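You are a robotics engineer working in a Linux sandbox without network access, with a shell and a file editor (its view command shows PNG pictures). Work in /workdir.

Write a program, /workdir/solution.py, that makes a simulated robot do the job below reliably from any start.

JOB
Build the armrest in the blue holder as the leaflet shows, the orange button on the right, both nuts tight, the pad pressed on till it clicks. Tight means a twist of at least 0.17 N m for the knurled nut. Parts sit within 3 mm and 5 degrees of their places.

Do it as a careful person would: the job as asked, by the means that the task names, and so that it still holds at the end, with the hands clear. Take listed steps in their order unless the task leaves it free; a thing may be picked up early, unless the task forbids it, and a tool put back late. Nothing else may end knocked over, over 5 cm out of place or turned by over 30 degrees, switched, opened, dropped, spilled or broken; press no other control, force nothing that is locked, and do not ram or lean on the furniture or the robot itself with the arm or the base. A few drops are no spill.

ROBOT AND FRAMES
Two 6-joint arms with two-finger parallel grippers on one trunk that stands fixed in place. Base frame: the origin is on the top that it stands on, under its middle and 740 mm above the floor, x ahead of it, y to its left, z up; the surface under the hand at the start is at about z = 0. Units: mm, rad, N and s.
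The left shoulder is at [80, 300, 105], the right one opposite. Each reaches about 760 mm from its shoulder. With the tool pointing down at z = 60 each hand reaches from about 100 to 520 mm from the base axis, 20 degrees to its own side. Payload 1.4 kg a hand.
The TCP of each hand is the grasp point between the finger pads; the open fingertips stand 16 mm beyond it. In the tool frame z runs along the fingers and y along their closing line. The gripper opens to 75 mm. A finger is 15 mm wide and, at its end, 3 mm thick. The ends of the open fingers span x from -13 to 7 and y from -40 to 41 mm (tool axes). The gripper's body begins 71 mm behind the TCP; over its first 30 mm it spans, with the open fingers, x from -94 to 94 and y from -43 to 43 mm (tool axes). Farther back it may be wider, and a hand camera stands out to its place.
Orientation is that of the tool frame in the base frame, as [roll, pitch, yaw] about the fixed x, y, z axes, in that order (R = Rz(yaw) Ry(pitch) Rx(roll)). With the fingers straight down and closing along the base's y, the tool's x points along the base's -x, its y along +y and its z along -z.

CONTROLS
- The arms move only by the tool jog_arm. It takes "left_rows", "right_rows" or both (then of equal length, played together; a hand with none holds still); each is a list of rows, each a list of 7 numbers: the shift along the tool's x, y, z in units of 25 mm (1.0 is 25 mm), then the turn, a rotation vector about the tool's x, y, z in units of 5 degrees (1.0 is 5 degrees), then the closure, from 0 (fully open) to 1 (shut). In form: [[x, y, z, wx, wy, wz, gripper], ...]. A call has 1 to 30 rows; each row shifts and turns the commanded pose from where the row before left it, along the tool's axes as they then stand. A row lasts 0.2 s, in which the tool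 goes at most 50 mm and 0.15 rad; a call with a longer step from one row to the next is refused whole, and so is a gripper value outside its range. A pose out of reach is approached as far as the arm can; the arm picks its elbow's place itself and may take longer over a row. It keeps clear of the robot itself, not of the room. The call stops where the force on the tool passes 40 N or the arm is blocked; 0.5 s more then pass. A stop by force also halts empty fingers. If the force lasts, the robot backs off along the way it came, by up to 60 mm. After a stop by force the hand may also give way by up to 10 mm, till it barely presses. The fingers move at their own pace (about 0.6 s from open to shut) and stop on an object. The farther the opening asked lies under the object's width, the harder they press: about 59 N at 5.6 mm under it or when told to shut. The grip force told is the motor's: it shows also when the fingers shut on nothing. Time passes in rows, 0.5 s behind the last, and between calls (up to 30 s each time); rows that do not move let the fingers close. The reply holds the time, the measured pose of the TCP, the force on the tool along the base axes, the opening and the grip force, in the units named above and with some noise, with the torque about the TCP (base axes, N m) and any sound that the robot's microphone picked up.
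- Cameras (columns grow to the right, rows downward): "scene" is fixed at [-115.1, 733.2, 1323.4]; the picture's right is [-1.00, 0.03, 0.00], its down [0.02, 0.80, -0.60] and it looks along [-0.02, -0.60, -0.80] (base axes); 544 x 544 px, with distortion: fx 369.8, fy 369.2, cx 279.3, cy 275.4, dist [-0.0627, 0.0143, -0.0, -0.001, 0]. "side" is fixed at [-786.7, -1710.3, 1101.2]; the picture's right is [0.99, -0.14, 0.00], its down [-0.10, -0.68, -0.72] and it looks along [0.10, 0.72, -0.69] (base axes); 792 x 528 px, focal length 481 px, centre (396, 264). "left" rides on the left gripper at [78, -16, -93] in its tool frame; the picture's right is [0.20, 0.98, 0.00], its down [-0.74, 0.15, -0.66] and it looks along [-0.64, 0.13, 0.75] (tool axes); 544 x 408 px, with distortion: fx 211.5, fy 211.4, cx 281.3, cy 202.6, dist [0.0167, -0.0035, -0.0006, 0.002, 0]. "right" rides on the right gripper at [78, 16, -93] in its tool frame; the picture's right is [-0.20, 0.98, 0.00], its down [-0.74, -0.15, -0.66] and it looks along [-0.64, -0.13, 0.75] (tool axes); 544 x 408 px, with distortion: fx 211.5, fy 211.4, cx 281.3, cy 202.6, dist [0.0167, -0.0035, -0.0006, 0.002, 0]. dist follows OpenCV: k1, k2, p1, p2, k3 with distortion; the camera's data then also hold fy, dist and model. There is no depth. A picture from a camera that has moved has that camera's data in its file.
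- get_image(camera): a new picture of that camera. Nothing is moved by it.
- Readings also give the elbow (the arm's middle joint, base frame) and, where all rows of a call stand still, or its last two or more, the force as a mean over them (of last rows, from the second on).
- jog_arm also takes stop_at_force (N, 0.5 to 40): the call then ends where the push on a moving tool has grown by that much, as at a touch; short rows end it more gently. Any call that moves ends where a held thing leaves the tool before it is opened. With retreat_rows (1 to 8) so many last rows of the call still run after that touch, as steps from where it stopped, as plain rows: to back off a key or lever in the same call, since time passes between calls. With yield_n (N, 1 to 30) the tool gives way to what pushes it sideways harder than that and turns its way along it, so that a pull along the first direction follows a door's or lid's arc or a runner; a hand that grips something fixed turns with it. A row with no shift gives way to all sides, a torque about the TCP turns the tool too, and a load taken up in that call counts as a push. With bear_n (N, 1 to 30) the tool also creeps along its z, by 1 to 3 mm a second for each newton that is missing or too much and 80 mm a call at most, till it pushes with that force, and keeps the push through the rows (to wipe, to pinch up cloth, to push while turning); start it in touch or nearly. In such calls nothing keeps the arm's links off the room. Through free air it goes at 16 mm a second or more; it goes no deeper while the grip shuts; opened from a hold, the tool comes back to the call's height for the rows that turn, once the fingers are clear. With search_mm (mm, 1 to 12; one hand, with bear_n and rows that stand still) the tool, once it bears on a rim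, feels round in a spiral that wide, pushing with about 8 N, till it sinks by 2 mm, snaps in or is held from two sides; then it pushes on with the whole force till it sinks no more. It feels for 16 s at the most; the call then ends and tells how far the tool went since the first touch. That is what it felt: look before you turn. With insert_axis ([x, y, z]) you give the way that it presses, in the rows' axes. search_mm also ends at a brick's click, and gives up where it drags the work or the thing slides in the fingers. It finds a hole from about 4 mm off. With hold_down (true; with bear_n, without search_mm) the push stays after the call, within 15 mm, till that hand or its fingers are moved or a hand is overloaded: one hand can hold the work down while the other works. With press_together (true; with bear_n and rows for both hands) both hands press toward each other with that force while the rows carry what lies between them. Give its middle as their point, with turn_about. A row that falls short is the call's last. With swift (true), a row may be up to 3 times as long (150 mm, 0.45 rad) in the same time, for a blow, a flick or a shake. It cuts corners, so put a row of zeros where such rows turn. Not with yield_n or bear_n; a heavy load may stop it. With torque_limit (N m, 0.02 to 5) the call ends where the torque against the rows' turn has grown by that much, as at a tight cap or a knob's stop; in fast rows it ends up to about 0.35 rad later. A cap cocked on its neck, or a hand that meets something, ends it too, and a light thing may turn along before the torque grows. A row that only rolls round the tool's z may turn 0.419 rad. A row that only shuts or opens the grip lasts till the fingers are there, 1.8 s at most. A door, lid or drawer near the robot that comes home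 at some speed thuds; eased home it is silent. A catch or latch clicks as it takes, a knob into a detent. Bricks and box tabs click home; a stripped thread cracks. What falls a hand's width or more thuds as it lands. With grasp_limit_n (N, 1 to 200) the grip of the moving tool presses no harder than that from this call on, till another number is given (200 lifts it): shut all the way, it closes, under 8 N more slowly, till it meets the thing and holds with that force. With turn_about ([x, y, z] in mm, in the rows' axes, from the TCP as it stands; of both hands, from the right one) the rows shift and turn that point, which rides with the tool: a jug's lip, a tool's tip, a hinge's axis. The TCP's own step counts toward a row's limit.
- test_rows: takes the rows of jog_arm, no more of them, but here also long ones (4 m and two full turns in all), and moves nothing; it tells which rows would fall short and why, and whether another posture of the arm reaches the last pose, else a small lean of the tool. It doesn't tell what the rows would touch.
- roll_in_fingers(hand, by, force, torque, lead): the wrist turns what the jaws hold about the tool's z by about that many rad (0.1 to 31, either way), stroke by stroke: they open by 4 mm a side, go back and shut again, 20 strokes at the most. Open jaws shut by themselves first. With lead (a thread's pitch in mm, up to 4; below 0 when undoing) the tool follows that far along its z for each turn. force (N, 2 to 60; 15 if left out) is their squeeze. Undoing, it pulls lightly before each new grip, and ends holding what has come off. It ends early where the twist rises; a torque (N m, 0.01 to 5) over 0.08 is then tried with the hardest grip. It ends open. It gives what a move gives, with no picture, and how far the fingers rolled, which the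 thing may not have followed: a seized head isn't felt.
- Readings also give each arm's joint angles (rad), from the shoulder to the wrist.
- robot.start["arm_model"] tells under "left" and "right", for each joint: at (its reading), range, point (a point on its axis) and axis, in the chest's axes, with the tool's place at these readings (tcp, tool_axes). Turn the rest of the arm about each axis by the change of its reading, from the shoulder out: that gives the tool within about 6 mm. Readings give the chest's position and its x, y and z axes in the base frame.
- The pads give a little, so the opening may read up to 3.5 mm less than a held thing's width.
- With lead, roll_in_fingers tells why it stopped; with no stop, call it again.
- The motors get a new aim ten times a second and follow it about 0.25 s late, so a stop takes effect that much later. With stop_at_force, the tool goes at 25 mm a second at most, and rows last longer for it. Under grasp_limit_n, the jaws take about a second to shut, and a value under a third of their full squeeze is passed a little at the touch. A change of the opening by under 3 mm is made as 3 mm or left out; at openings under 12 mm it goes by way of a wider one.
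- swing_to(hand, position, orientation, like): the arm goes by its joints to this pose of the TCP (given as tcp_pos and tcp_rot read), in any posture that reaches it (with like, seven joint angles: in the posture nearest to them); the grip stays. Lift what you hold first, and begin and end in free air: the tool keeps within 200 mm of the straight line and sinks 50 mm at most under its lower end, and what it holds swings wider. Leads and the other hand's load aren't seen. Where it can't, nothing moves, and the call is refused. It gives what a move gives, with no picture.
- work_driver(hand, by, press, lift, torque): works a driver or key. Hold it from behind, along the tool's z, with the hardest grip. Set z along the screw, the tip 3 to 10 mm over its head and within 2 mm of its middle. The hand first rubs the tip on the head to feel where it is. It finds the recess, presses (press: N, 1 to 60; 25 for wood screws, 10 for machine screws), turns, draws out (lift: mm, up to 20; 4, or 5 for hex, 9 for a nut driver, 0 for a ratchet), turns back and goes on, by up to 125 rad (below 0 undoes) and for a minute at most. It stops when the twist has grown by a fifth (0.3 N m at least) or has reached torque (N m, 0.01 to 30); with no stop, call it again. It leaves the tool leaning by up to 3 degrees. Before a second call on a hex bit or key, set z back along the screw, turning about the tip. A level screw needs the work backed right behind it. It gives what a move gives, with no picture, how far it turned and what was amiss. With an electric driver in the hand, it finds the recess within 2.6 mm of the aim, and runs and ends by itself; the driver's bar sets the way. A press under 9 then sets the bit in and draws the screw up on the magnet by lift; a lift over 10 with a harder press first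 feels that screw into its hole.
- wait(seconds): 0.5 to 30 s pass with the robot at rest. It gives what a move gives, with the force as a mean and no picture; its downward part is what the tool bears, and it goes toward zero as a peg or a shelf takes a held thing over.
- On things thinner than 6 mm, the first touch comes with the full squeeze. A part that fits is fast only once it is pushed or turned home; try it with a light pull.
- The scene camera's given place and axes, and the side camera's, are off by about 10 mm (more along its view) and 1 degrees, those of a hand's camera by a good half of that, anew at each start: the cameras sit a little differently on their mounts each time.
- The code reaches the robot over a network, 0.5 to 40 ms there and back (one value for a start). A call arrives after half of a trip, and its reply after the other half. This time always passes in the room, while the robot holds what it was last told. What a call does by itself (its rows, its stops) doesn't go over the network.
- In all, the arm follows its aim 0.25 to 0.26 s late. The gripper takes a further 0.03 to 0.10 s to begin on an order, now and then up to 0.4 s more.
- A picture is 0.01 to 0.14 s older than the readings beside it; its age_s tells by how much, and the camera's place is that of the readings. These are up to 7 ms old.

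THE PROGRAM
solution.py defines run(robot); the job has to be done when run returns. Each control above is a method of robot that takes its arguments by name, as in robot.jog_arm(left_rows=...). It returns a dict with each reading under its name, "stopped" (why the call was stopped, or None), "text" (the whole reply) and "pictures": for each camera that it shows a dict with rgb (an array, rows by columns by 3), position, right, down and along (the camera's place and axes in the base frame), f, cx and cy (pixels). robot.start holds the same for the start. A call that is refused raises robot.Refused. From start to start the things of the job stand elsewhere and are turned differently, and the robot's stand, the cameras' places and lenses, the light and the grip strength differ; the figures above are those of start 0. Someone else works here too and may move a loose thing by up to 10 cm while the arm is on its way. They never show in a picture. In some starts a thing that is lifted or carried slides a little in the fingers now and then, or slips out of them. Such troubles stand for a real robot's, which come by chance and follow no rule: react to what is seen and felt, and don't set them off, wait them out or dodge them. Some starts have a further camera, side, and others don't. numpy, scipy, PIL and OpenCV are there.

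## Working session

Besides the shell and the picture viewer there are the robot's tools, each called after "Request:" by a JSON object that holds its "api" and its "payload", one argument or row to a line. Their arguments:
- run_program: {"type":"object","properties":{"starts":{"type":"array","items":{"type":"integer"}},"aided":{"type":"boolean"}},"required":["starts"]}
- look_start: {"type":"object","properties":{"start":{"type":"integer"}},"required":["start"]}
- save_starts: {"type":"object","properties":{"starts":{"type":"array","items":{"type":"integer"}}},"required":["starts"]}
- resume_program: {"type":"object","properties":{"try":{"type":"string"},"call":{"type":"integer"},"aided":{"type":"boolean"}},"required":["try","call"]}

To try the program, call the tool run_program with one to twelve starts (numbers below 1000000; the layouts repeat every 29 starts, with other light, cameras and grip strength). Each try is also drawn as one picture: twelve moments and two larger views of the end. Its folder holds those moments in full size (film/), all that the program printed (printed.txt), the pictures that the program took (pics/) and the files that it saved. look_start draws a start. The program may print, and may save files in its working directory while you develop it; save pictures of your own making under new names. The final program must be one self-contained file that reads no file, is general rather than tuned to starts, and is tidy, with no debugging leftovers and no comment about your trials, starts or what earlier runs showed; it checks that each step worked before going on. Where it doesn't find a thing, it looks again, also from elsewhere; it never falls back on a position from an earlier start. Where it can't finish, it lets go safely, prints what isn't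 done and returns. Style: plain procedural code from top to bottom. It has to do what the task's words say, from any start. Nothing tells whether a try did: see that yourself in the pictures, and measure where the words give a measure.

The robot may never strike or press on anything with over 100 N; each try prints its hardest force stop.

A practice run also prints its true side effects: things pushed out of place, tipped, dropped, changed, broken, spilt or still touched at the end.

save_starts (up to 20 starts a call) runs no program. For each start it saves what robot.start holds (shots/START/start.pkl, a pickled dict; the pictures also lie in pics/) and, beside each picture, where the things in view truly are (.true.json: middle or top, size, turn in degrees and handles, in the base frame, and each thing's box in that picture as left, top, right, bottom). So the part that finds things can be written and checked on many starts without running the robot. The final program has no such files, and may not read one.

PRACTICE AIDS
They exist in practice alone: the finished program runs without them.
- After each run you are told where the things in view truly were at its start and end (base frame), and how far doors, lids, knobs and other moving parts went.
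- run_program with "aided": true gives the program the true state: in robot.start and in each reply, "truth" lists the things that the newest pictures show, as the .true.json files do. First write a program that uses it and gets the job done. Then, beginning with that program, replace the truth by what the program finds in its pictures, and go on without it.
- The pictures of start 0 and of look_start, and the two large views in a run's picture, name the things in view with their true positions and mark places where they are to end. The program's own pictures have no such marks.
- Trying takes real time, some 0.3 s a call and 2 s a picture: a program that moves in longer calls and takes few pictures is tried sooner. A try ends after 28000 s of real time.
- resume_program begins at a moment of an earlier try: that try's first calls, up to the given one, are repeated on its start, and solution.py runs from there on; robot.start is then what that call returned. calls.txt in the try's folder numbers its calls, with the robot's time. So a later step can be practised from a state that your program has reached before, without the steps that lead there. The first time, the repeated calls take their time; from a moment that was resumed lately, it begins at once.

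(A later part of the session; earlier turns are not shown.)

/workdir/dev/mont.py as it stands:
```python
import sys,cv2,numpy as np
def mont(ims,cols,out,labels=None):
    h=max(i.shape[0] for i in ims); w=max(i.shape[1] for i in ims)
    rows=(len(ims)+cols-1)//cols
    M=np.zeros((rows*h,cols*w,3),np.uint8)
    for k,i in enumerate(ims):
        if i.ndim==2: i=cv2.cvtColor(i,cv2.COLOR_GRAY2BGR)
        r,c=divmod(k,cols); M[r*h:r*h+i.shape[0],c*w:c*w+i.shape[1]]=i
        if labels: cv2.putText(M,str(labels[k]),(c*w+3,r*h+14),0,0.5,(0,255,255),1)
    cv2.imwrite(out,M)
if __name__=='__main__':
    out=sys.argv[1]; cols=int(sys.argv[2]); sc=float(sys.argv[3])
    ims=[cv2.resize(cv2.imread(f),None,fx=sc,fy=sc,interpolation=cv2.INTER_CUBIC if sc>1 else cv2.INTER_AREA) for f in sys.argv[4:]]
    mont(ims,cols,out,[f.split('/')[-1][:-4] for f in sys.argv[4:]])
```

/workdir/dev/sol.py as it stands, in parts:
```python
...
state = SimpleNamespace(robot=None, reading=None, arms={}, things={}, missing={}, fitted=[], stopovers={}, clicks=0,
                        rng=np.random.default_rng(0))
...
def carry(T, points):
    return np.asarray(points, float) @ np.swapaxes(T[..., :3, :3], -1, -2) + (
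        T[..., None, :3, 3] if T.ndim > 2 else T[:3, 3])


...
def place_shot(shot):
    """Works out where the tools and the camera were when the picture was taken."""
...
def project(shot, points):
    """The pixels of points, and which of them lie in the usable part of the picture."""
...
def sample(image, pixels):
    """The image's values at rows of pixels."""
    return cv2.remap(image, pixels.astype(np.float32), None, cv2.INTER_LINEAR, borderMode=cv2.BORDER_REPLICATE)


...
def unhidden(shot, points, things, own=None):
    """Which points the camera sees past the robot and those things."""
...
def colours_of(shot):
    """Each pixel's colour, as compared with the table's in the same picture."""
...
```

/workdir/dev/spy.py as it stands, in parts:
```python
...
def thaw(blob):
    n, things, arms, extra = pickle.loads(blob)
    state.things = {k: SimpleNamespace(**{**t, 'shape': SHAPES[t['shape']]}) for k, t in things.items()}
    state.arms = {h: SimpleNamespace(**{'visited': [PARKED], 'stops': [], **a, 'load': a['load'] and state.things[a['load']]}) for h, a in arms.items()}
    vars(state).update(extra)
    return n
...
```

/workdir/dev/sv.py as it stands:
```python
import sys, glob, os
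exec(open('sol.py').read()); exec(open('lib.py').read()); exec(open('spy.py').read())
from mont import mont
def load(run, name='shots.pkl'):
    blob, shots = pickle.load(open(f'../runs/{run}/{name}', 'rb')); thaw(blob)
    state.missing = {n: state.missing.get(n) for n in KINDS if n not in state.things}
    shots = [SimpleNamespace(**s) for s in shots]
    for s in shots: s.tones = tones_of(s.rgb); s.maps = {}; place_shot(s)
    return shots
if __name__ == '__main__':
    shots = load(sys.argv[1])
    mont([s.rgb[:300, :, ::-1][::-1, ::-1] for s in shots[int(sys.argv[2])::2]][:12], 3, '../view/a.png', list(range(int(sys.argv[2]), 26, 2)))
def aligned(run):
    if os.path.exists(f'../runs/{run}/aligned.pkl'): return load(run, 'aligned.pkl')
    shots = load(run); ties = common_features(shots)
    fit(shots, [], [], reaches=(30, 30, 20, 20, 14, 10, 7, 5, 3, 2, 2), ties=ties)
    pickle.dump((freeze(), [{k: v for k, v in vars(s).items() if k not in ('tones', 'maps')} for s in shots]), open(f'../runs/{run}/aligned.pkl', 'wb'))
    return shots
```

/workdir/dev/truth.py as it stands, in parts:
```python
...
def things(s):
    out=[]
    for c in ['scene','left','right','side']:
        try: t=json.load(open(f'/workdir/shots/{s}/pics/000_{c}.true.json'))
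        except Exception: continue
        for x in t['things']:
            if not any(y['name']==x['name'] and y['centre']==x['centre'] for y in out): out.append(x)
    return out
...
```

```bash
cd /workdir/dev && export OPENBLAS_NUM_THREADS=1 && cat > t.py <<'E'
from sv import *
np.set_printoptions(precision=2,suppress=True,linewidth=200)
for d in sorted(glob.glob('../runs/04[134]_*')):
    run=d.split('/')[-1]; shots=load(run); errs={h:a.errors for h,a in state.arms.items()}
    thaw(open(d+'/ck_survey.pkl','rb').read())
    for s in shots:
        for st in s.stances.values(): st.drift=np.zeros(6)
        place_shot(s)
    txt=''
    for n,pts in (('holder',np.array([(x,y,11.7) for x in (50,80,120) for y in (-30,30)])),('column',None)):
        if n not in state.things: continue
        t=state.things[n]
        if pts is None: pts=np.array([(x,y,101.) for x in (-50,-20,10) for y in (-8,8)])
        P=carry(t.pose,pts); C=[];Lk=[]
        for s in shots[:26]:
            px,seen=project(s,P); seen=unhidden(s,P,[o for o in state.things.values() if o is not t and o.name!='wall'])
            C+=list(sample(colours_of(s),px[None])[0,seen])
        C=np.array(C); txt+=f' {n} {np.median(C,0)} {1.48*np.median(abs(C-np.median(C,0)),0)}'
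    print(run[-3:],txt, ' '.join(f'{n[:3]}{t.support:.2f}' for n,t in state.things.items() if hasattr(t,'support') and n!='leaflet'))
E
python t.py
```

```text
146  holder [-0.28 -0.31 -0.46] [0.12 0.03 0.03] column [-0.66 -0.12 -0.24] [0.08 0.01 0.01] hol0.75 pad0.74 col0.82 cov0.80 boa0.79 sta0.68 bra0.80 but0.73 sle0.83 fir0.83 sec0.84 spr0.74
147  holder [-0.23 -0.31 -0.46] [0.09 0.02 0.03] column [-0.81 -0.06 -0.15] [0.35 0.05 0.1 ] pad0.91 col0.77 cov0.87 boa0.83 sta0.75 bra0.84 hol0.78 but0.77 sle0.86 fir0.86 sec0.82 spr0.61
148  holder [-0.26 -0.31 -0.46] [0.1  0.02 0.02] column [-0.66 -0.12 -0.23] [0.22 0.01 0.02] hol0.74 pad0.90 col0.77 cov0.86 boa0.71 sta0.70 bra0.72 but0.77 sle0.78 fir0.86 sec0.82 spr0.69
149  holder [-0.22 -0.32 -0.47] [0.08 0.02 0.02] column [-0.64 -0.12 -0.24] [0.08 0.01 0.01] pad0.96 col0.81 cov0.88 boa0.73 sta0.72 bra0.81 hol0.75 but0.76 sle0.82 fir0.82 sec0.65 spr0.68
151  holder [-0.26 -0.31 -0.46] [0.06 0.02 0.02] column [-0.85 -0.09 -0.19] [0.32 0.06 0.07] pad0.81 col0.55 cov0.83 boa0.74 sta0.67 bra0.71 hol0.73 but0.73 sle0.77 fir0.80 sec0.72 spr0.59
152  holder [-0.24 -0.31 -0.46] [0.09 0.02 0.02] column [-1.17 -0.11 -0.21] [0.2  0.05 0.06] pad0.89 col0.85 cov0.88 boa0.78 sta0.71 bra0.73 but0.78 sle0.84 fir0.88 sec0.86 spr0.71 hol0.73
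148  holder [-0.24 -0.31 -0.46] [0.06 0.02 0.02] column [-0.66 -0.13 -0.24] [0.16 0.01 0.02] hol0.74 pad0.88 col0.77 cov0.87 boa0.67 sta0.71 bra0.73 but0.76 sle0.80 fir0.84 sec0.82 spr0.65
151  holder [-0.25 -0.31 -0.46] [0.08 0.01 0.02] column [-0.58 -0.13 -0.23] [0.1  0.01 0.02] pad0.72 col0.62 cov0.81 boa0.74 sta0.68 bra0.72 hol0.73 but0.75 sle0.78 fir0.80 sec0.82 spr0.63
153  holder [-0.23 -0.31 -0.46] [0.09 0.02 0.03] column [-0.74 -0.13 -0.25] [0.14 0.01 0.01] pad0.86 col0.75 cov0.89 boa0.76 sta0.64 bra0.80 hol0.77 but0.78 sle0.78 fir0.87 sec0.85 spr0.75
154  holder [-0.23 -0.31 -0.46] [0.09 0.03 0.03] column [-0.68 -0.12 -0.25] [0.11 0.01 0.01] hol0.80 pad0.89 col0.86 cov0.87 boa0.78 sta0.81 bra0.85 but0.80 sle0.88 fir0.86 sec0.87 spr0.57
155  holder [-0.23 -0.31 -0.46] [0.11 0.02 0.02] column [-0.76 -0.12 -0.24] [0.09 0.   0.01] hol0.79 pad0.95 col0.85 cov0.88 boa0.82 sta0.83 bra0.84 but0.80 sle0.85 fir0.88 sec0.86 spr0.76
156  holder [-0.24 -0.3  -0.45] [0.1  0.03 0.04] column [-1.09 -0.11 -0.23] [0.29 0.03 0.04] hol0.81 pad0.90 col0.88 cov0.87 boa0.77 sta0.79 bra0.86 but0.79 sle0.88 fir0.85 sec0.86 spr0.81
157  holder [-0.21 -0.31 -0.46] [0.06 0.03 0.03] column [-0.89 -0.06 -0.15] [0.36 0.05 0.08] pad0.92 col0.75 cov0.89 boa0.84 sta0.73 bra0.79 hol0.80 but0.80 sle0.86 fir0.88 sec0.89 spr0.78
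158  holder [-0.27 -0.31 -0.46] [0.11 0.02 0.03] column [-1.1  -0.11 -0.22] [0.42 0.03 0.04] hol0.80 pad0.90 col0.87 cov0.83 boa0.83 sta0.75 bra0.85 but0.81 sle0.83 fir0.86 sec0.59 spr0.80
159  holder [-0.24 -0.31 -0.46] [0.08 0.02 0.02] column [-0.81 -0.12 -0.24] [0.09 0.01 0.01] pad0.93 col0.78 cov0.85 boa0.77 sta0.74 bra0.83 but0.79 sle0.85 fir0.84 sec0.61 spr0.74 hol0.74
160  holder [-0.59 -0.3  -0.46] [0.5  0.04 0.05] hol0.41 pad0.95 cov0.87 boa0.75 sta0.74 bra0.89 but0.78 sle0.89 fir0.89 sec0.85 spr0.73
161  holder [-0.23 -0.31 -0.47] [0.08 0.03 0.03] column [-0.61 -0.13 -0.25] [0.15 0.01 0.01] hol0.77 pad0.90 col0.85 cov0.84 boa0.80 sta0.75 bra0.79 but0.80 sle0.65 fir0.86 sec0.80 spr0.72
162  holder [-0.22 -0.32 -0.47] [0.07 0.03 0.03] column [-0.61 -0.12 -0.25] [0.1  0.01 0.01] hol0.74 pad0.93 col0.81 cov0.88 boa0.82 sta0.70 bra0.86 but0.74 sle0.84 fir0.87 sec0.84 spr0.76
```

```bash
cd /workdir; wc -l src/*.py; cat src/f_find.py
```

```text
   167 src/a_geo.py
    85 src/b_shapes.py
    67 src/c_parts.py
   332 src/d_arm.py
   357 src/e_see.py
   224 src/f_find.py
   137 src/g_plan.py
    55 src/h_steer.py
   166 src/h_z_look.py
   334 src/i_handle.py
    86 src/j_nuts.py
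   211 src/k_job.py
  2221 total


# ---------------------------------------------------------------- finding things

CELL, STEP, WHOLE_TABLE = 3., 4, ((-30, 760), (-640, 640))
ON_TABLE, LOOSE = (1.5, 1.5, 1, .3, .3, 2), (2, 2, 2, 8, 8, 8)


def table_points(shot):
    """Where the lines of sight through a coarse grid of pixels come down to the table."""
    grid = np.mgrid[0:FREE_ROWS:STEP, 0:shot.size[1]:STEP][::-1].transpose(1, 2, 0) + (STEP - 1) / 2
    flat = cv2.undistortPoints(grid.reshape(-1, 1, 2), shot.lens, shot.dist)[:, 0]
    rays = np.c_[flat, np.ones(len(flat))] @ shot.pose[:3, :3].T
    return (shot.pose[:3, 3] + rays * (1 - shot.pose[2, 3]) / np.minimum(rays[:, 2:], -.05)).reshape(*grid.shape[:2], 3)


def colours_of(shot):
    """Each pixel's colour, as compared with the table's in the same picture."""
    if "colours" not in shot.maps:
        colours = np.log(cv2.GaussianBlur(shot.rgb[:FREE_ROWS].astype(np.float32), (0, 0), .6) + 12) @ OPPONENT.T
        points, table = table_points(shot), np.array([4.85, .12, .22])
        near = colours[::STEP, ::STEP][norm(points[..., :2] - (300, 0)) < 650]
        for width in (.08, .05, .03, .03):
            weights = np.exp(-(((near - table) / (.4, width / 2, width)) ** 2).sum(1) / 2)
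            table = (weights @ near + 5 * table) / (weights.sum() + 5)
        shot.maps["colours"] = colours - table.astype(np.float32)
    return shot.maps["colours"]


def likeness(shot, kind):
    """Two maps: how likely each pixel shows that kind of thing, and whether anything known stands in the way."""
    own, table = (np.exp(-(((colours_of(shot) - np.float32(mean)) / np.float32(spread)) ** 2).sum(-1) / 2) / np.prod(spread) ** .5
                  for mean, spread in (COLOURS[kind], COLOURS["table"]))
    points = table_points(shot)
    clear = unhidden(shot, points.reshape(-1, 3), [thing for thing in state.things.values() if not thing.shape.deck])
    clear = cv2.resize(clear.reshape(points.shape[:2]).astype(np.float32), None, fx=STEP, fy=STEP)[:FREE_ROWS]
    clear = cv2.erode(clear, np.ones((7, 7), np.uint8))
    return np.dstack([clear * own / (own + table + .04 / np.prod(COLOURS[kind][1]) ** .5), clear]).astype(np.float32)


def presence(views, points):
    """For rows of points, the share of the views in which they have the colour that is sought."""
    total = np.zeros(points.shape[:-1] + (2,))
    for shot, maps in views:
        pixels, seen = project(shot, points)
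        total += sample(maps, pixels) * (seen * (400 / np.maximum(norm(points - shot.pose[:3, 3]), 250)) ** 2)[..., None]
    return total[..., 0] / (total[..., 1] + .7)


def probes(shape, rest):
    """Points just inside the edges of the resting shape, and points just outside them."""
    shell = max(shape.reach / 6, 5)
    edges = state.rng.choice(len(shape.at), 6000, p=shape.length / shape.length.sum())
    points = shape.at[edges] + state.rng.normal(size=(6000, 3)) * shell * .6
    outside, heights = depth(shape.pieces, points), carry(rest, points)[:, 2]
    inner, outer = outside < -.5, (outside > shell / 3) & (heights > -1)
    if shape.shiny:  # its upright faces mirror the table
        inner &= depth(shape.pieces, points + 4 * rest[2, :3]) > 0
        outer &= abs(heights - np.median(heights[inner])) < shell
    return points[inner][:50], points[outer][:70]


def floor_under(points, *but):
    """The points straight below these on the table, or on the shelf that stands there."""
    floor = points * (1, 1, 0)
    for shelf in standing(*but):
        if shelf.shape.deck:
            inside = depth(shelf.shape.pieces, carry(inverse(shelf.pose), points * (1, 1, 0) + 3 * UP)) < 0
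            floor[..., 2] += shelf.shape.deck * inside
    return floor


def seeds(views, inner, outer, region):
    """The places and headings in the region (x and y spans) at which the inner points, and not the outer, show the colour."""
    height, radius = np.percentile(inner[:, 2], 40), int(norm(np.vstack([inner, outer])[:, :2]).max() / CELL) + 2
    grid = floor_under(np.stack(np.meshgrid(*[np.arange(*span, CELL) for span in region], 0, indexing="ij"), -1)[:, :, 0])
    free = (room_to(standing() + FOOT_PLATES, grid + UP * max(height, 5), 0.) > 3) & (norm(grid[..., :2]) > 62)
    found = presence(views, grid + UP * height).astype(np.float32)
    turns, scores = turn(2, np.linspace(0, 2 * np.pi, 2 * radius, endpoint=False)), []
    for R in turns:
        pattern = np.zeros((2 * radius + 1,) * 2, np.float32)
        for points, weight in ((inner, 1), (outer, -.8)):
            np.add.at(pattern, tuple(((points @ R[:2].T / CELL).round().astype(int) + radius).T), weight / len(points))
        scores.append(cv2.filter2D(found, -1, cv2.GaussianBlur(pattern, (0, 0), .8), borderType=cv2.BORDER_CONSTANT))
    best = np.max(scores, 0) * free
    peaks = np.argwhere((best == cv2.dilate(best, np.ones((radius + 3,) * 2, np.uint8))) & (best > best.max() * .4))
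    peaks = tuple(peaks[np.argsort(-best[tuple(peaks.T)])[:6]].T)
    return frame(grid[peaks], turns[np.array([score[peaks] for score in scores]).argmax(0)])


def new_thing(name, pose):
    return SimpleNamespace(name=name, shape=SHAPES[name.split()[-1]], pose=pose, hand=None, spread=LOOSE, merit=0.)


def half_turned(shape, pose):
    return pose @ frame(shape.middle, turn(2, np.pi)) @ frame(-shape.middle)


def candidates(views, name, region, rest):
    """The likely poses of the named thing in the region, resting that way, as things with a merit."""
    shape, found = SHAPES[KINDS[name]], []
    inner, outer = probes(shape, rest)
    for seed in seeds(views, carry(rest, inner), carry(rest, outer), region):
        near = [view for view in views if project(view[0], carry(seed @ rest, inner))[1].mean() > .4]
        near = sorted(near, key=lambda view: norm((view[0].pose - seed)[:3, 3]))[:10]
        shots = [shot for shot, _ in near]

        def contrast(poses):
            return presence(near, carry(poses, inner)).mean(1) - .8 * presence(near, carry(poses, outer)).mean(1)

        pose, colour = evolve(seed @ frame(R=turn(2, np.arange(50) * np.pi / 25)) @ rest, shape.middle,
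                              (shape.reach / 4, shape.reach / 4, 3, 0, 0, 25), [contrast] * 3)
        if colour < .2 or np.median(room_to(standing(), carry(pose, inner), 0., -np.inf)) < 1:
            continue
        if found and colour < .6 * max(thing.colour for thing in found):
            continue
        for flip in range(1 + (shape.spins == 1)):
            thing = new_thing(name, half_turned(shape, pose) if flip else pose)
            comb(shots[:7], thing, (2 + shape.reach / 8, 2 + shape.reach / 8, 2.5, .3, .3, 9))
            fit(shots, [thing], [(5, 5, 4, 1, 1, 6)], reaches=(4, 3), drift=(.01, .01))
            settle(shots, thing)
            sunk = room_to(standing(), carry(thing.pose, inner), 0., -np.inf).min() < -2
            thing.merit = thing.support * colour * (1 if rest[2, 2] == 1 else .85) * (.3 if sunk else 1)
            thing.colour = colour
            found.append(thing)
    return found


def stand(thing):
    """Stands the thing on what is under it, if it is near one of its ways to rest."""
    shape = thing.shape
    rest = shape.rests[rest_like(shape, thing.pose)]
    floor, lowest = floor_under(carry(thing.pose, shape.middle), thing), carry(thing.pose, shape.corners)[:, 2].min()
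    thing.spread = LOOSE
    if lean_of(shape, rest) @ lean_of(shape, thing.pose) > np.cos(14 * DEG) and abs(lowest - floor[2]) < 9:
        likes = spun(shape, thing.pose)[:, :3, :3] @ rest[:3, :3].T
        R = likes[likes[:, 2, 2].argmax()]
        thing.pose, thing.spread = frame(floor, turn(2, heading(R))) @ rest, ON_TABLE


def adjust(shots, thing):
    """Fits a resting thing, and the cameras' places, to the pictures and notes how well they support it."""
    stand(thing)
    close = [shot for shot in shots if norm(carry(thing.pose, thing.shape.middle) - shot.pose[:3, 3]) < 220]
    for shot in close:
        align(shot, [thing])
    fit(shots, [thing], [np.multiply(thing.spread, (2, 2, 1.5, 1, 1, 2))], reaches=(4, 3, 2, 2),
        drift=(.5 + 1.5 * len(close) / max(len(shots), 1), .1))
    thing.support = support(shots, thing)[0]


def settle(shots, thing):
    """Adjusts the thing and puts the cameras back where they were."""
    drifts = [(stance, stance.drift) for shot in shots for stance in shot.stances.values()]
    adjust(shots, thing)
    for stance, drift in drifts:
        stance.drift = drift
    for shot in shots:
        place_shot(shot)


def lean_of(shape, pose):
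    """Which way is up in the shape's axes, as far as it matters for a shape that looks the same when spun."""
    up = pose[2, :3]
    return up if shape.spins == 1 else np.r_[abs(up[:2]), up[2]] if shape.spins == 2 else np.r_[norm(up[:2]), up[2]]


def rest_like(shape, pose):
    """The number of that way to rest which is nearest to the pose."""
    return np.argmax([lean_of(shape, rest) @ lean_of(shape, pose) for rest in shape.rests])


def remember(thing):
    state.things[thing.name] = thing
    state.missing.pop(thing.name, None)


def forget(thing, places):
    """Counts the thing as missing; it is likely to be near those places."""
    del state.things[thing.name]
    state.missing[thing.name] = np.array(places)


def find(shots, name, region=WHOLE_TABLE, least=.45, sure=.67):
    """Seeks a missing thing in the pictures, upright first and in other ways unless it is then sure."""
    views, shape, found = [(shot, likeness(shot, KINDS[name])) for shot in shots], SHAPES[KINDS[name]], []
    for rest in shape.rests + shape.leans:
        found = sorted(found + candidates(views, name, region, rest), key=lambda thing: -thing.merit)
        if found and found[0].support > sure and found[0].merit > .35 * sure:
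            break
    report(name, found)
    if found and found[0].support > least and found[0].merit > .32 * least:
        remember(found[0])
    return name in state.things


def crossings(ties):
    """The points in space at which the rays to common features meet."""
    points = [np.zeros((0, 3))]
    for first, second, a, b in ties:
        meet = abs(ray_misses(first, second, a, b)[0]) < 1
        a, b, base = a @ first.pose[:3, :3].T, b @ second.pose[:3, :3].T, second.pose[:3, 3] - first.pose[:3, 3]
        normal = np.cross(a, b)
        length = (np.cross(base, b) * normal).sum(1) / (normal ** 2).sum(1)
        points.append((first.pose[:3, 3] + a * length[:, None])[meet & (norm(normal) > .15) & (length > 0) & (length < 900)])
    return np.vstack(points)


def find_leaflet(shots, ties):
    """Finds the leaning sheet that most of the common features lie on."""
    points = crossings(ties)
    points = points[(points[:, 2] > 15) & (points[:, 2] < 265)]
    axes = turn(2, np.arange(-90, 91) * DEG)
    ahead, aside, up = np.moveaxis(points @ axes, -1, 0)
    front = ahead - up * 158 / 265
    votes = np.array([np.convolve(np.histogram(row, 400, (200, 1000))[0], np.ones(4), "same") for row in front])
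    if votes.max() < 40:
        return
    best, step = np.unravel_index(votes.argmax(), votes.shape)
    middle = np.percentile(aside[best][abs(front[best] - 200 - 2 * step) < 5], (1, 99)).mean()
    leaflet = new_thing("leaflet", frame(axes[best] @ (200 + 2 * step + 96, middle, 0), axes[best]))
    comb(shots, leaflet, (22, 22, 3, .3, .3, .7))
    settle(shots, leaflet)
    remember(leaflet)
```

```bash
cd /workdir; cat src/k_job.py; cat dev/x_job.py; cat dev/build.py
```

```text
# ---------------------------------------------------------------- pressing a part home

FINGERTIP, PRESS_OPENING = np.array([5., 0., 15.6]), 8.


def press(thing, point, forces):
    """Presses down on a point of the thing with the fingertips, ever harder until it clicks; returns whether it did."""
    leans, yaws = (angles.ravel() * DEG for angles in np.meshgrid((25, 32, 40, 50, 60), np.arange(0, 360, 10)))
    R = pointing(yaws, leans)
    tools = frame(carry(thing.pose, point) - R @ FINGERTIP, R)
    costs = np.array([awkwardness(hand, tools, ((0, 4), (0, 16)), PRESS_OPENING, standing(thing)) + leans for hand in HANDS])
    if not np.isfinite(costs.min()):
        raise Trouble(f"no hand can press on the {thing.name}")
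    side, best = np.unravel_index(costs.argmin(), costs.shape)
    hand, tool, clicks = HANDS[side], tools[best], state.clicks
    park(OTHER[hand])
    set_fingers(hand, PRESS_OPENING)
    travel(hand, solve_joints(hand, shifted(tool, UP * 15)))
    steer(hand, shifted(tool, UP * 3), GRIP_TOLERANCE)
    low, tip, pushing = motor_angles(hand, solve_joints(hand, shifted(tool, UP * -2))), carry(tool, FINGERTIP), 0
    for force in (0, *forces):
        stopped = drive(hand, np.array([low] * 3), free=False, forces=np.linspace(-UP * pushing, -UP * force, 4)[1:], at=tip)
        pushing = 0 if stopped else force
        print("  press", force, state.reading[hand + "_ft_force"], gap(tool, state.arms[hand].pose)[:3], state.clicks - clicks)
        if stopped or state.clicks > clicks:
            break
    if pushing:
        drive(hand, np.array([low] * 4), free=False, forces=np.linspace(-UP * pushing, 0, 5)[1:], at=tip)
    glide(hand, gap(state.arms[hand].pose, shifted(tool, UP * 15)))
    return state.clicks > clicks


# ---------------------------------------------------------------- the job

def step(name, base, place, turned, entry, play, stop, ahead=0):
    """A part's seat on its base. The two meet entry mm above the seat, with that much play; the hand lets go at stop.

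    Where the base is open to the front, the part enters it that far ahead.
    """
    return SimpleNamespace(name=name, base=base, seat=frame(place, turn(2, turned * DEG)), entry=entry, play=play, stop=stop,
                           ahead=ahead)


STEPS = {step.name: step for step in (
    step("bracket", "holder", (0, 0, 11.7), 0, entry=31, play=1.1, stop=0, ahead=1.5),
    step("sleeve", "bracket", (0, 0, 48), -90, entry=117, play=1., stop=28),
    step("column", "bracket", (0, 0, 88), -90, entry=77, play=1., stop=41),
    step("button", "column", (BUTTON_X, 0, 79), 0, entry=22, play=1.5, stop=6),
    step("spring", "button", (0, 0, 30), 0, entry=7.2, play=1., stop=1.5),
    step("cover", "column", (0, 0, 97.7), 0, entry=37.3, play=.9, stop=1),
    step("first nut", "column", (STUD_X, 0, 130), 0, entry=5, play=.7, stop=0),
    step("second nut", "column", (-STUD_X, 0, 130), 0, entry=5, play=.7, stop=0),
    step("pad", "cover", (0, 0, 21.6), 0, entry=16.7, play=1., stop=-.5))}


def seat_of(name):
    """Where the part is to go."""
    step = STEPS[name]
    return (seat_of(step.base) if step.base in STEPS and step.base not in state.fitted else state.things[step.base].pose) @ step.seat


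def approach_of(name):
    """Where the hand lets go of a part, and from how far above it comes."""
    step = STEPS[name]
    return shifted(seat_of(name), UP * step.stop), step.entry + 12 - step.stop


def scene_at(name):
    """The other things as they will stand when this part's turn comes."""
    due = [earlier for earlier in list(STEPS)[:list(STEPS).index(name)] if earlier not in state.fitted]
    return [new_thing(thing.name, seat_of(thing.name)) if thing.name in due else thing for thing in standing(state.things[name])]


def take_up(name, aside):
    """Picks a loose part up; returns the hand if the grip suits the seat, or else sets the part down elsewhere."""
    thing = state.things[name]
    move = plan_move(thing, *approach_of(name), scene_at(name) if aside else [])
    print("move", name, move.hand, round(move.cost, 1), move.width, None if move.goal is None else move.goal[:3, 3], move.hold[2, :3])
    pick_up(thing, move)
    if move.goal is None:
        return move.hand
    return set_on_table(move.hand, move.goal)


def risk_of(thing, things):
    """The cost of the easiest grip on a loose part, where it stands or at its seat, whichever is worse."""
    choices, (goal, rise) = grips(thing.shape), approach_of(thing.name)
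    return max(hold_costs(thing.shape, choices, thing.pose, things).min(), hold_costs(thing.shape, choices, goal, things, rise).min())


def in_the_way(name):
    """The name of a loose part that has to be moved first, since it hinders this one or would be shut in later."""
    thing = state.things[name]
    loose = [other for other in standing(thing) if other.name in STEPS and other.name not in state.fitted]
    path = shifted(seat_of(name), UP * np.linspace(0, STEPS[name].entry + 12, 4)[:, None])
    hindered = risk_of(thing, standing(thing)) > RISKY
    for other in loose:
        choices = grips(other.shape)
        now, later = (hold_costs(other.shape, choices, other.pose, things).min() for things in (standing(other), scene_at(other.name)))
        if np.isfinite(now) and (room_to([other], carry(path, thing.shape.outline), 0., -np.inf).min() < 12 or later > now + RISKY
                                 or hindered and risk_of(thing, standing(thing, other)) < RISKY):
            return other.name
    return None


def pin_is_covered(shots):
    """Whether the button's pin looks much paler than its head, as it does with the spring round it."""
    button, redness = state.things["button"], []
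    for points in (circle(0, 0, 34.5, 3), circle(0, 0, 27, 25)):
        views = [(shot, *project(shot, carry(button.pose, points))) for shot in shots]
        redness.append(np.median(np.concatenate([sample(colours_of(shot), pixels[None])[0, seen, 1] for shot, pixels, seen in views])))
    print("  pin", redness)
    return redness[0] < .6 * redness[1]


def is_seated(step, released):
    """Looks whether a part that was let go of in that pose has come to rest on its seat."""
    base, seats = state.things[step.base], spun(SHAPES[KINDS[step.name]], seat_of(step.name))
    seat = inverse(base.pose) @ seats[(seats[:, :3, 0] @ released[:3, 0]).argmax()]
    thing = new_thing(step.name, base.pose @ seat)
    remember(thing)
    for hand in (None, *sorted(HANDS, key=lambda hand: norm(base.pose[:3, 3] - FOOT[hand]))):
        thing.pose = base.pose @ seat
        shots = look_over(hand, carry(thing.pose, thing.shape.outline), (120, 220), 3, thing) if hand else [take(h) for h in HANDS]
        fit_at_assembly(shots, thing, (2, 2, 4, 1, 1, 1), fresh=True)
        off, (shown, length) = gap(base.pose @ step.seat, thing.pose)[:3], support(shots, thing)
        print("  seated", step.name, off, np.array((shown, length)))
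        if length > 3 * thing.shape.reach and norm(off) < 3 and (pin_is_covered(shots) if thing.shape.coiled else shown > .52):
            thing.pose = base.pose @ seat
            return True
    forget(thing, [thing.pose[:3, 3]])
    return False


def fit_part(step):
    """Puts a part on its seat; after a mishap it is put down or sought, and taken anew."""
    for _ in range(14):
        hand = None
        for name in list(state.missing):
            seek(name)
        try:
            inspect(step.name)
            obstacle = in_the_way(step.name)
            if obstacle:
                inspect(obstacle)
            hand = take_up(obstacle or step.name, aside=bool(obstacle))
            if hand:
                thing = state.arms[hand].load
                checkpoint(step.name + "_held")
                guide_on(hand, step)
        except Trouble as trouble:
            print(f"Trying again: {trouble}.")
            empty_hands()
        if hand and norm((thing.pose - seat_of(step.name))[:2, 3]) < 25 and is_seated(step, thing.pose):
            return state.fitted.append(step.name)
    raise Trouble(f"the {step.name} could not be fitted")


def empty_hands():
    """Puts down whatever a hand holds."""
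    for hand in HANDS * 4:
        try:
            if state.arms[hand].load:
                put_down(hand)
        except Trouble as trouble:
            print(f"Trying again: {trouble}.")
    if any(arm.load for arm in state.arms.values()):
        raise Trouble("a part cannot be put down")


def press_pad():
    """Presses the pad, in the middle and at its ends, until it clicks; if it does not, it is put on anew."""
    for tries_left in (2, 1, 0):
        for x in (0, 60, -60, 0):
            try:
                if press(state.things["pad"], (x, 0, 31), (12, 19, 25, 30, 35, 40)):
                    return
            except Trouble as trouble:
                print(f"Trying again: {trouble}.")
        if tries_left:
            state.fitted.remove("pad")
            fit_part(STEPS["pad"])
    raise Trouble("the pad does not click")


def withdraw():
    """Puts down whatever is still held and takes both arms out of the way."""
    for action, *arguments in [(empty_hands,)] + [(park, hand) for hand in HANDS * 2]:
        try:
            action(*arguments)
        except Trouble as trouble:
            print(f"While withdrawing: {trouble}.")


def run(robot):
    connect(robot)
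    to_do = list(STEPS)
    try:
        survey()
        for step in STEPS.values():
            fit_part(step)
            if KINDS[step.name] == "nut":
                tighten(state.things[step.name])
            if step.name == "pad":
                press_pad()
            to_do.remove(step.name)
    except Trouble as trouble:
        print(f"Stopped because {trouble}. Not done: {', '.join(to_do)}.")
    withdraw()
def save_shots(shots, name='shots.pkl'):
    pickle.dump((freeze(), [{k: v for k, v in vars(s).items() if k not in ('tones', 'maps')} for s in shots]), open(name, 'wb'))
def report(name, found, _r=report):
    if 'holder' in state.things and state.robot.n > 60: _r(name, found)
_find = find
def find(shots, name, region=WHOLE_TABLE, **kw):
    if state.robot.n > 60: save_shots(shots, f'find_{state.robot.n}_{name[:3]}.pkl')
    return _find(shots, name, region, **kw)
_stock = take_stock
def take_stock(shots):
    save_shots(shots); _stock(shots)
    print(' '.join(f"{n[:3]} {support(shots, x)[0]:.2f}" + ('L' if x.spread is LOOSE else '') + (f' t{np.arccos(x.pose[2,2])/DEG:.0f}' if x.pose[2, 2] < .99 else '') + ';' for n, x in state.things.items() if n != 'wall'), 'MISSING', list(state.missing))
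def run(robot):
    import resource, sys, re
    out, sys.stdout = sys.stdout, open('log.txt', 'w', buffering=1)
    try:
        if RESUME:
            state.robot = Spy(robot); state.robot.n = thaw(RESUME); note(robot.start)
        else:
            connect(Spy(robot)); state.done = []; survey(); checkpoint('survey')
        for step in STEPS.values():
            if step.name in state.done: continue
            if globals().get('UNTIL') == step.name: return
            held = [h for h in HANDS if state.arms[h].load]
            if held:
                thing = state.arms[held[0]].load; guide_on(held[0], step)
                if is_seated(step, thing.pose): state.fitted.append(step.name)
            if step.name not in state.fitted:
                fit_part(step)
                if KINDS[step.name] in ('nut', 'pad'): checkpoint(step.name + '_loose')
            if KINDS[step.name] == "nut": tighten(state.things[step.name])
            if step.name == "pad": press_pad()
            state.done.append(step.name); checkpoint(step.name)
        withdraw()
        print('ALL DONE')
    except Exception: traceback.print_exc(file=__import__('sys').stdout)
    finally:
        dump(); sys.stdout = out; L = open('log.txt').read().split('\n')
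        print(' / '.join(l.strip().replace('Trying again: the ', '')[:70] for l in L if re.match(r'Trying|   STOP|   SOUND|   SHORT|REFUSED|ALL|.*(Error|Trouble)', l))[-700:])
        print('done', len(state.done), 'calls', state.robot.n, 'cpu', round(time.process_time()), 'MB', resource.getrusage(resource.RUSAGE_SELF).ru_maxrss // 1024)
"""build.py [extra dev files...] [ck=path] [NAME=value]: concatenates src/*.py (+ dev files) into solution.py and dev/sol.py"""
import sys,glob,os,pickle
os.chdir('/workdir')
src=''.join(open(f).read() for f in sorted(glob.glob('src/*.py')))
open('dev/sol.py','w').write(src)
args=sys.argv[1:]
if args==['final']: open('solution.py','w').write(src)
elif args:
    extra='\n\nRESUME = None\n'
    for a in args:
        if a.startswith('ck='):
            b=open(a[3:],'rb').read(); extra+=f'RESUME = {b!r}\n'; print('resume call',pickle.loads(b)[0])
        elif '=' in a: extra+=a+'\n'
    extra+=''.join('\n\n'+open('dev/'+f).read() for f in args if '=' not in f)
    open('solution.py','w').write(src+extra)
```

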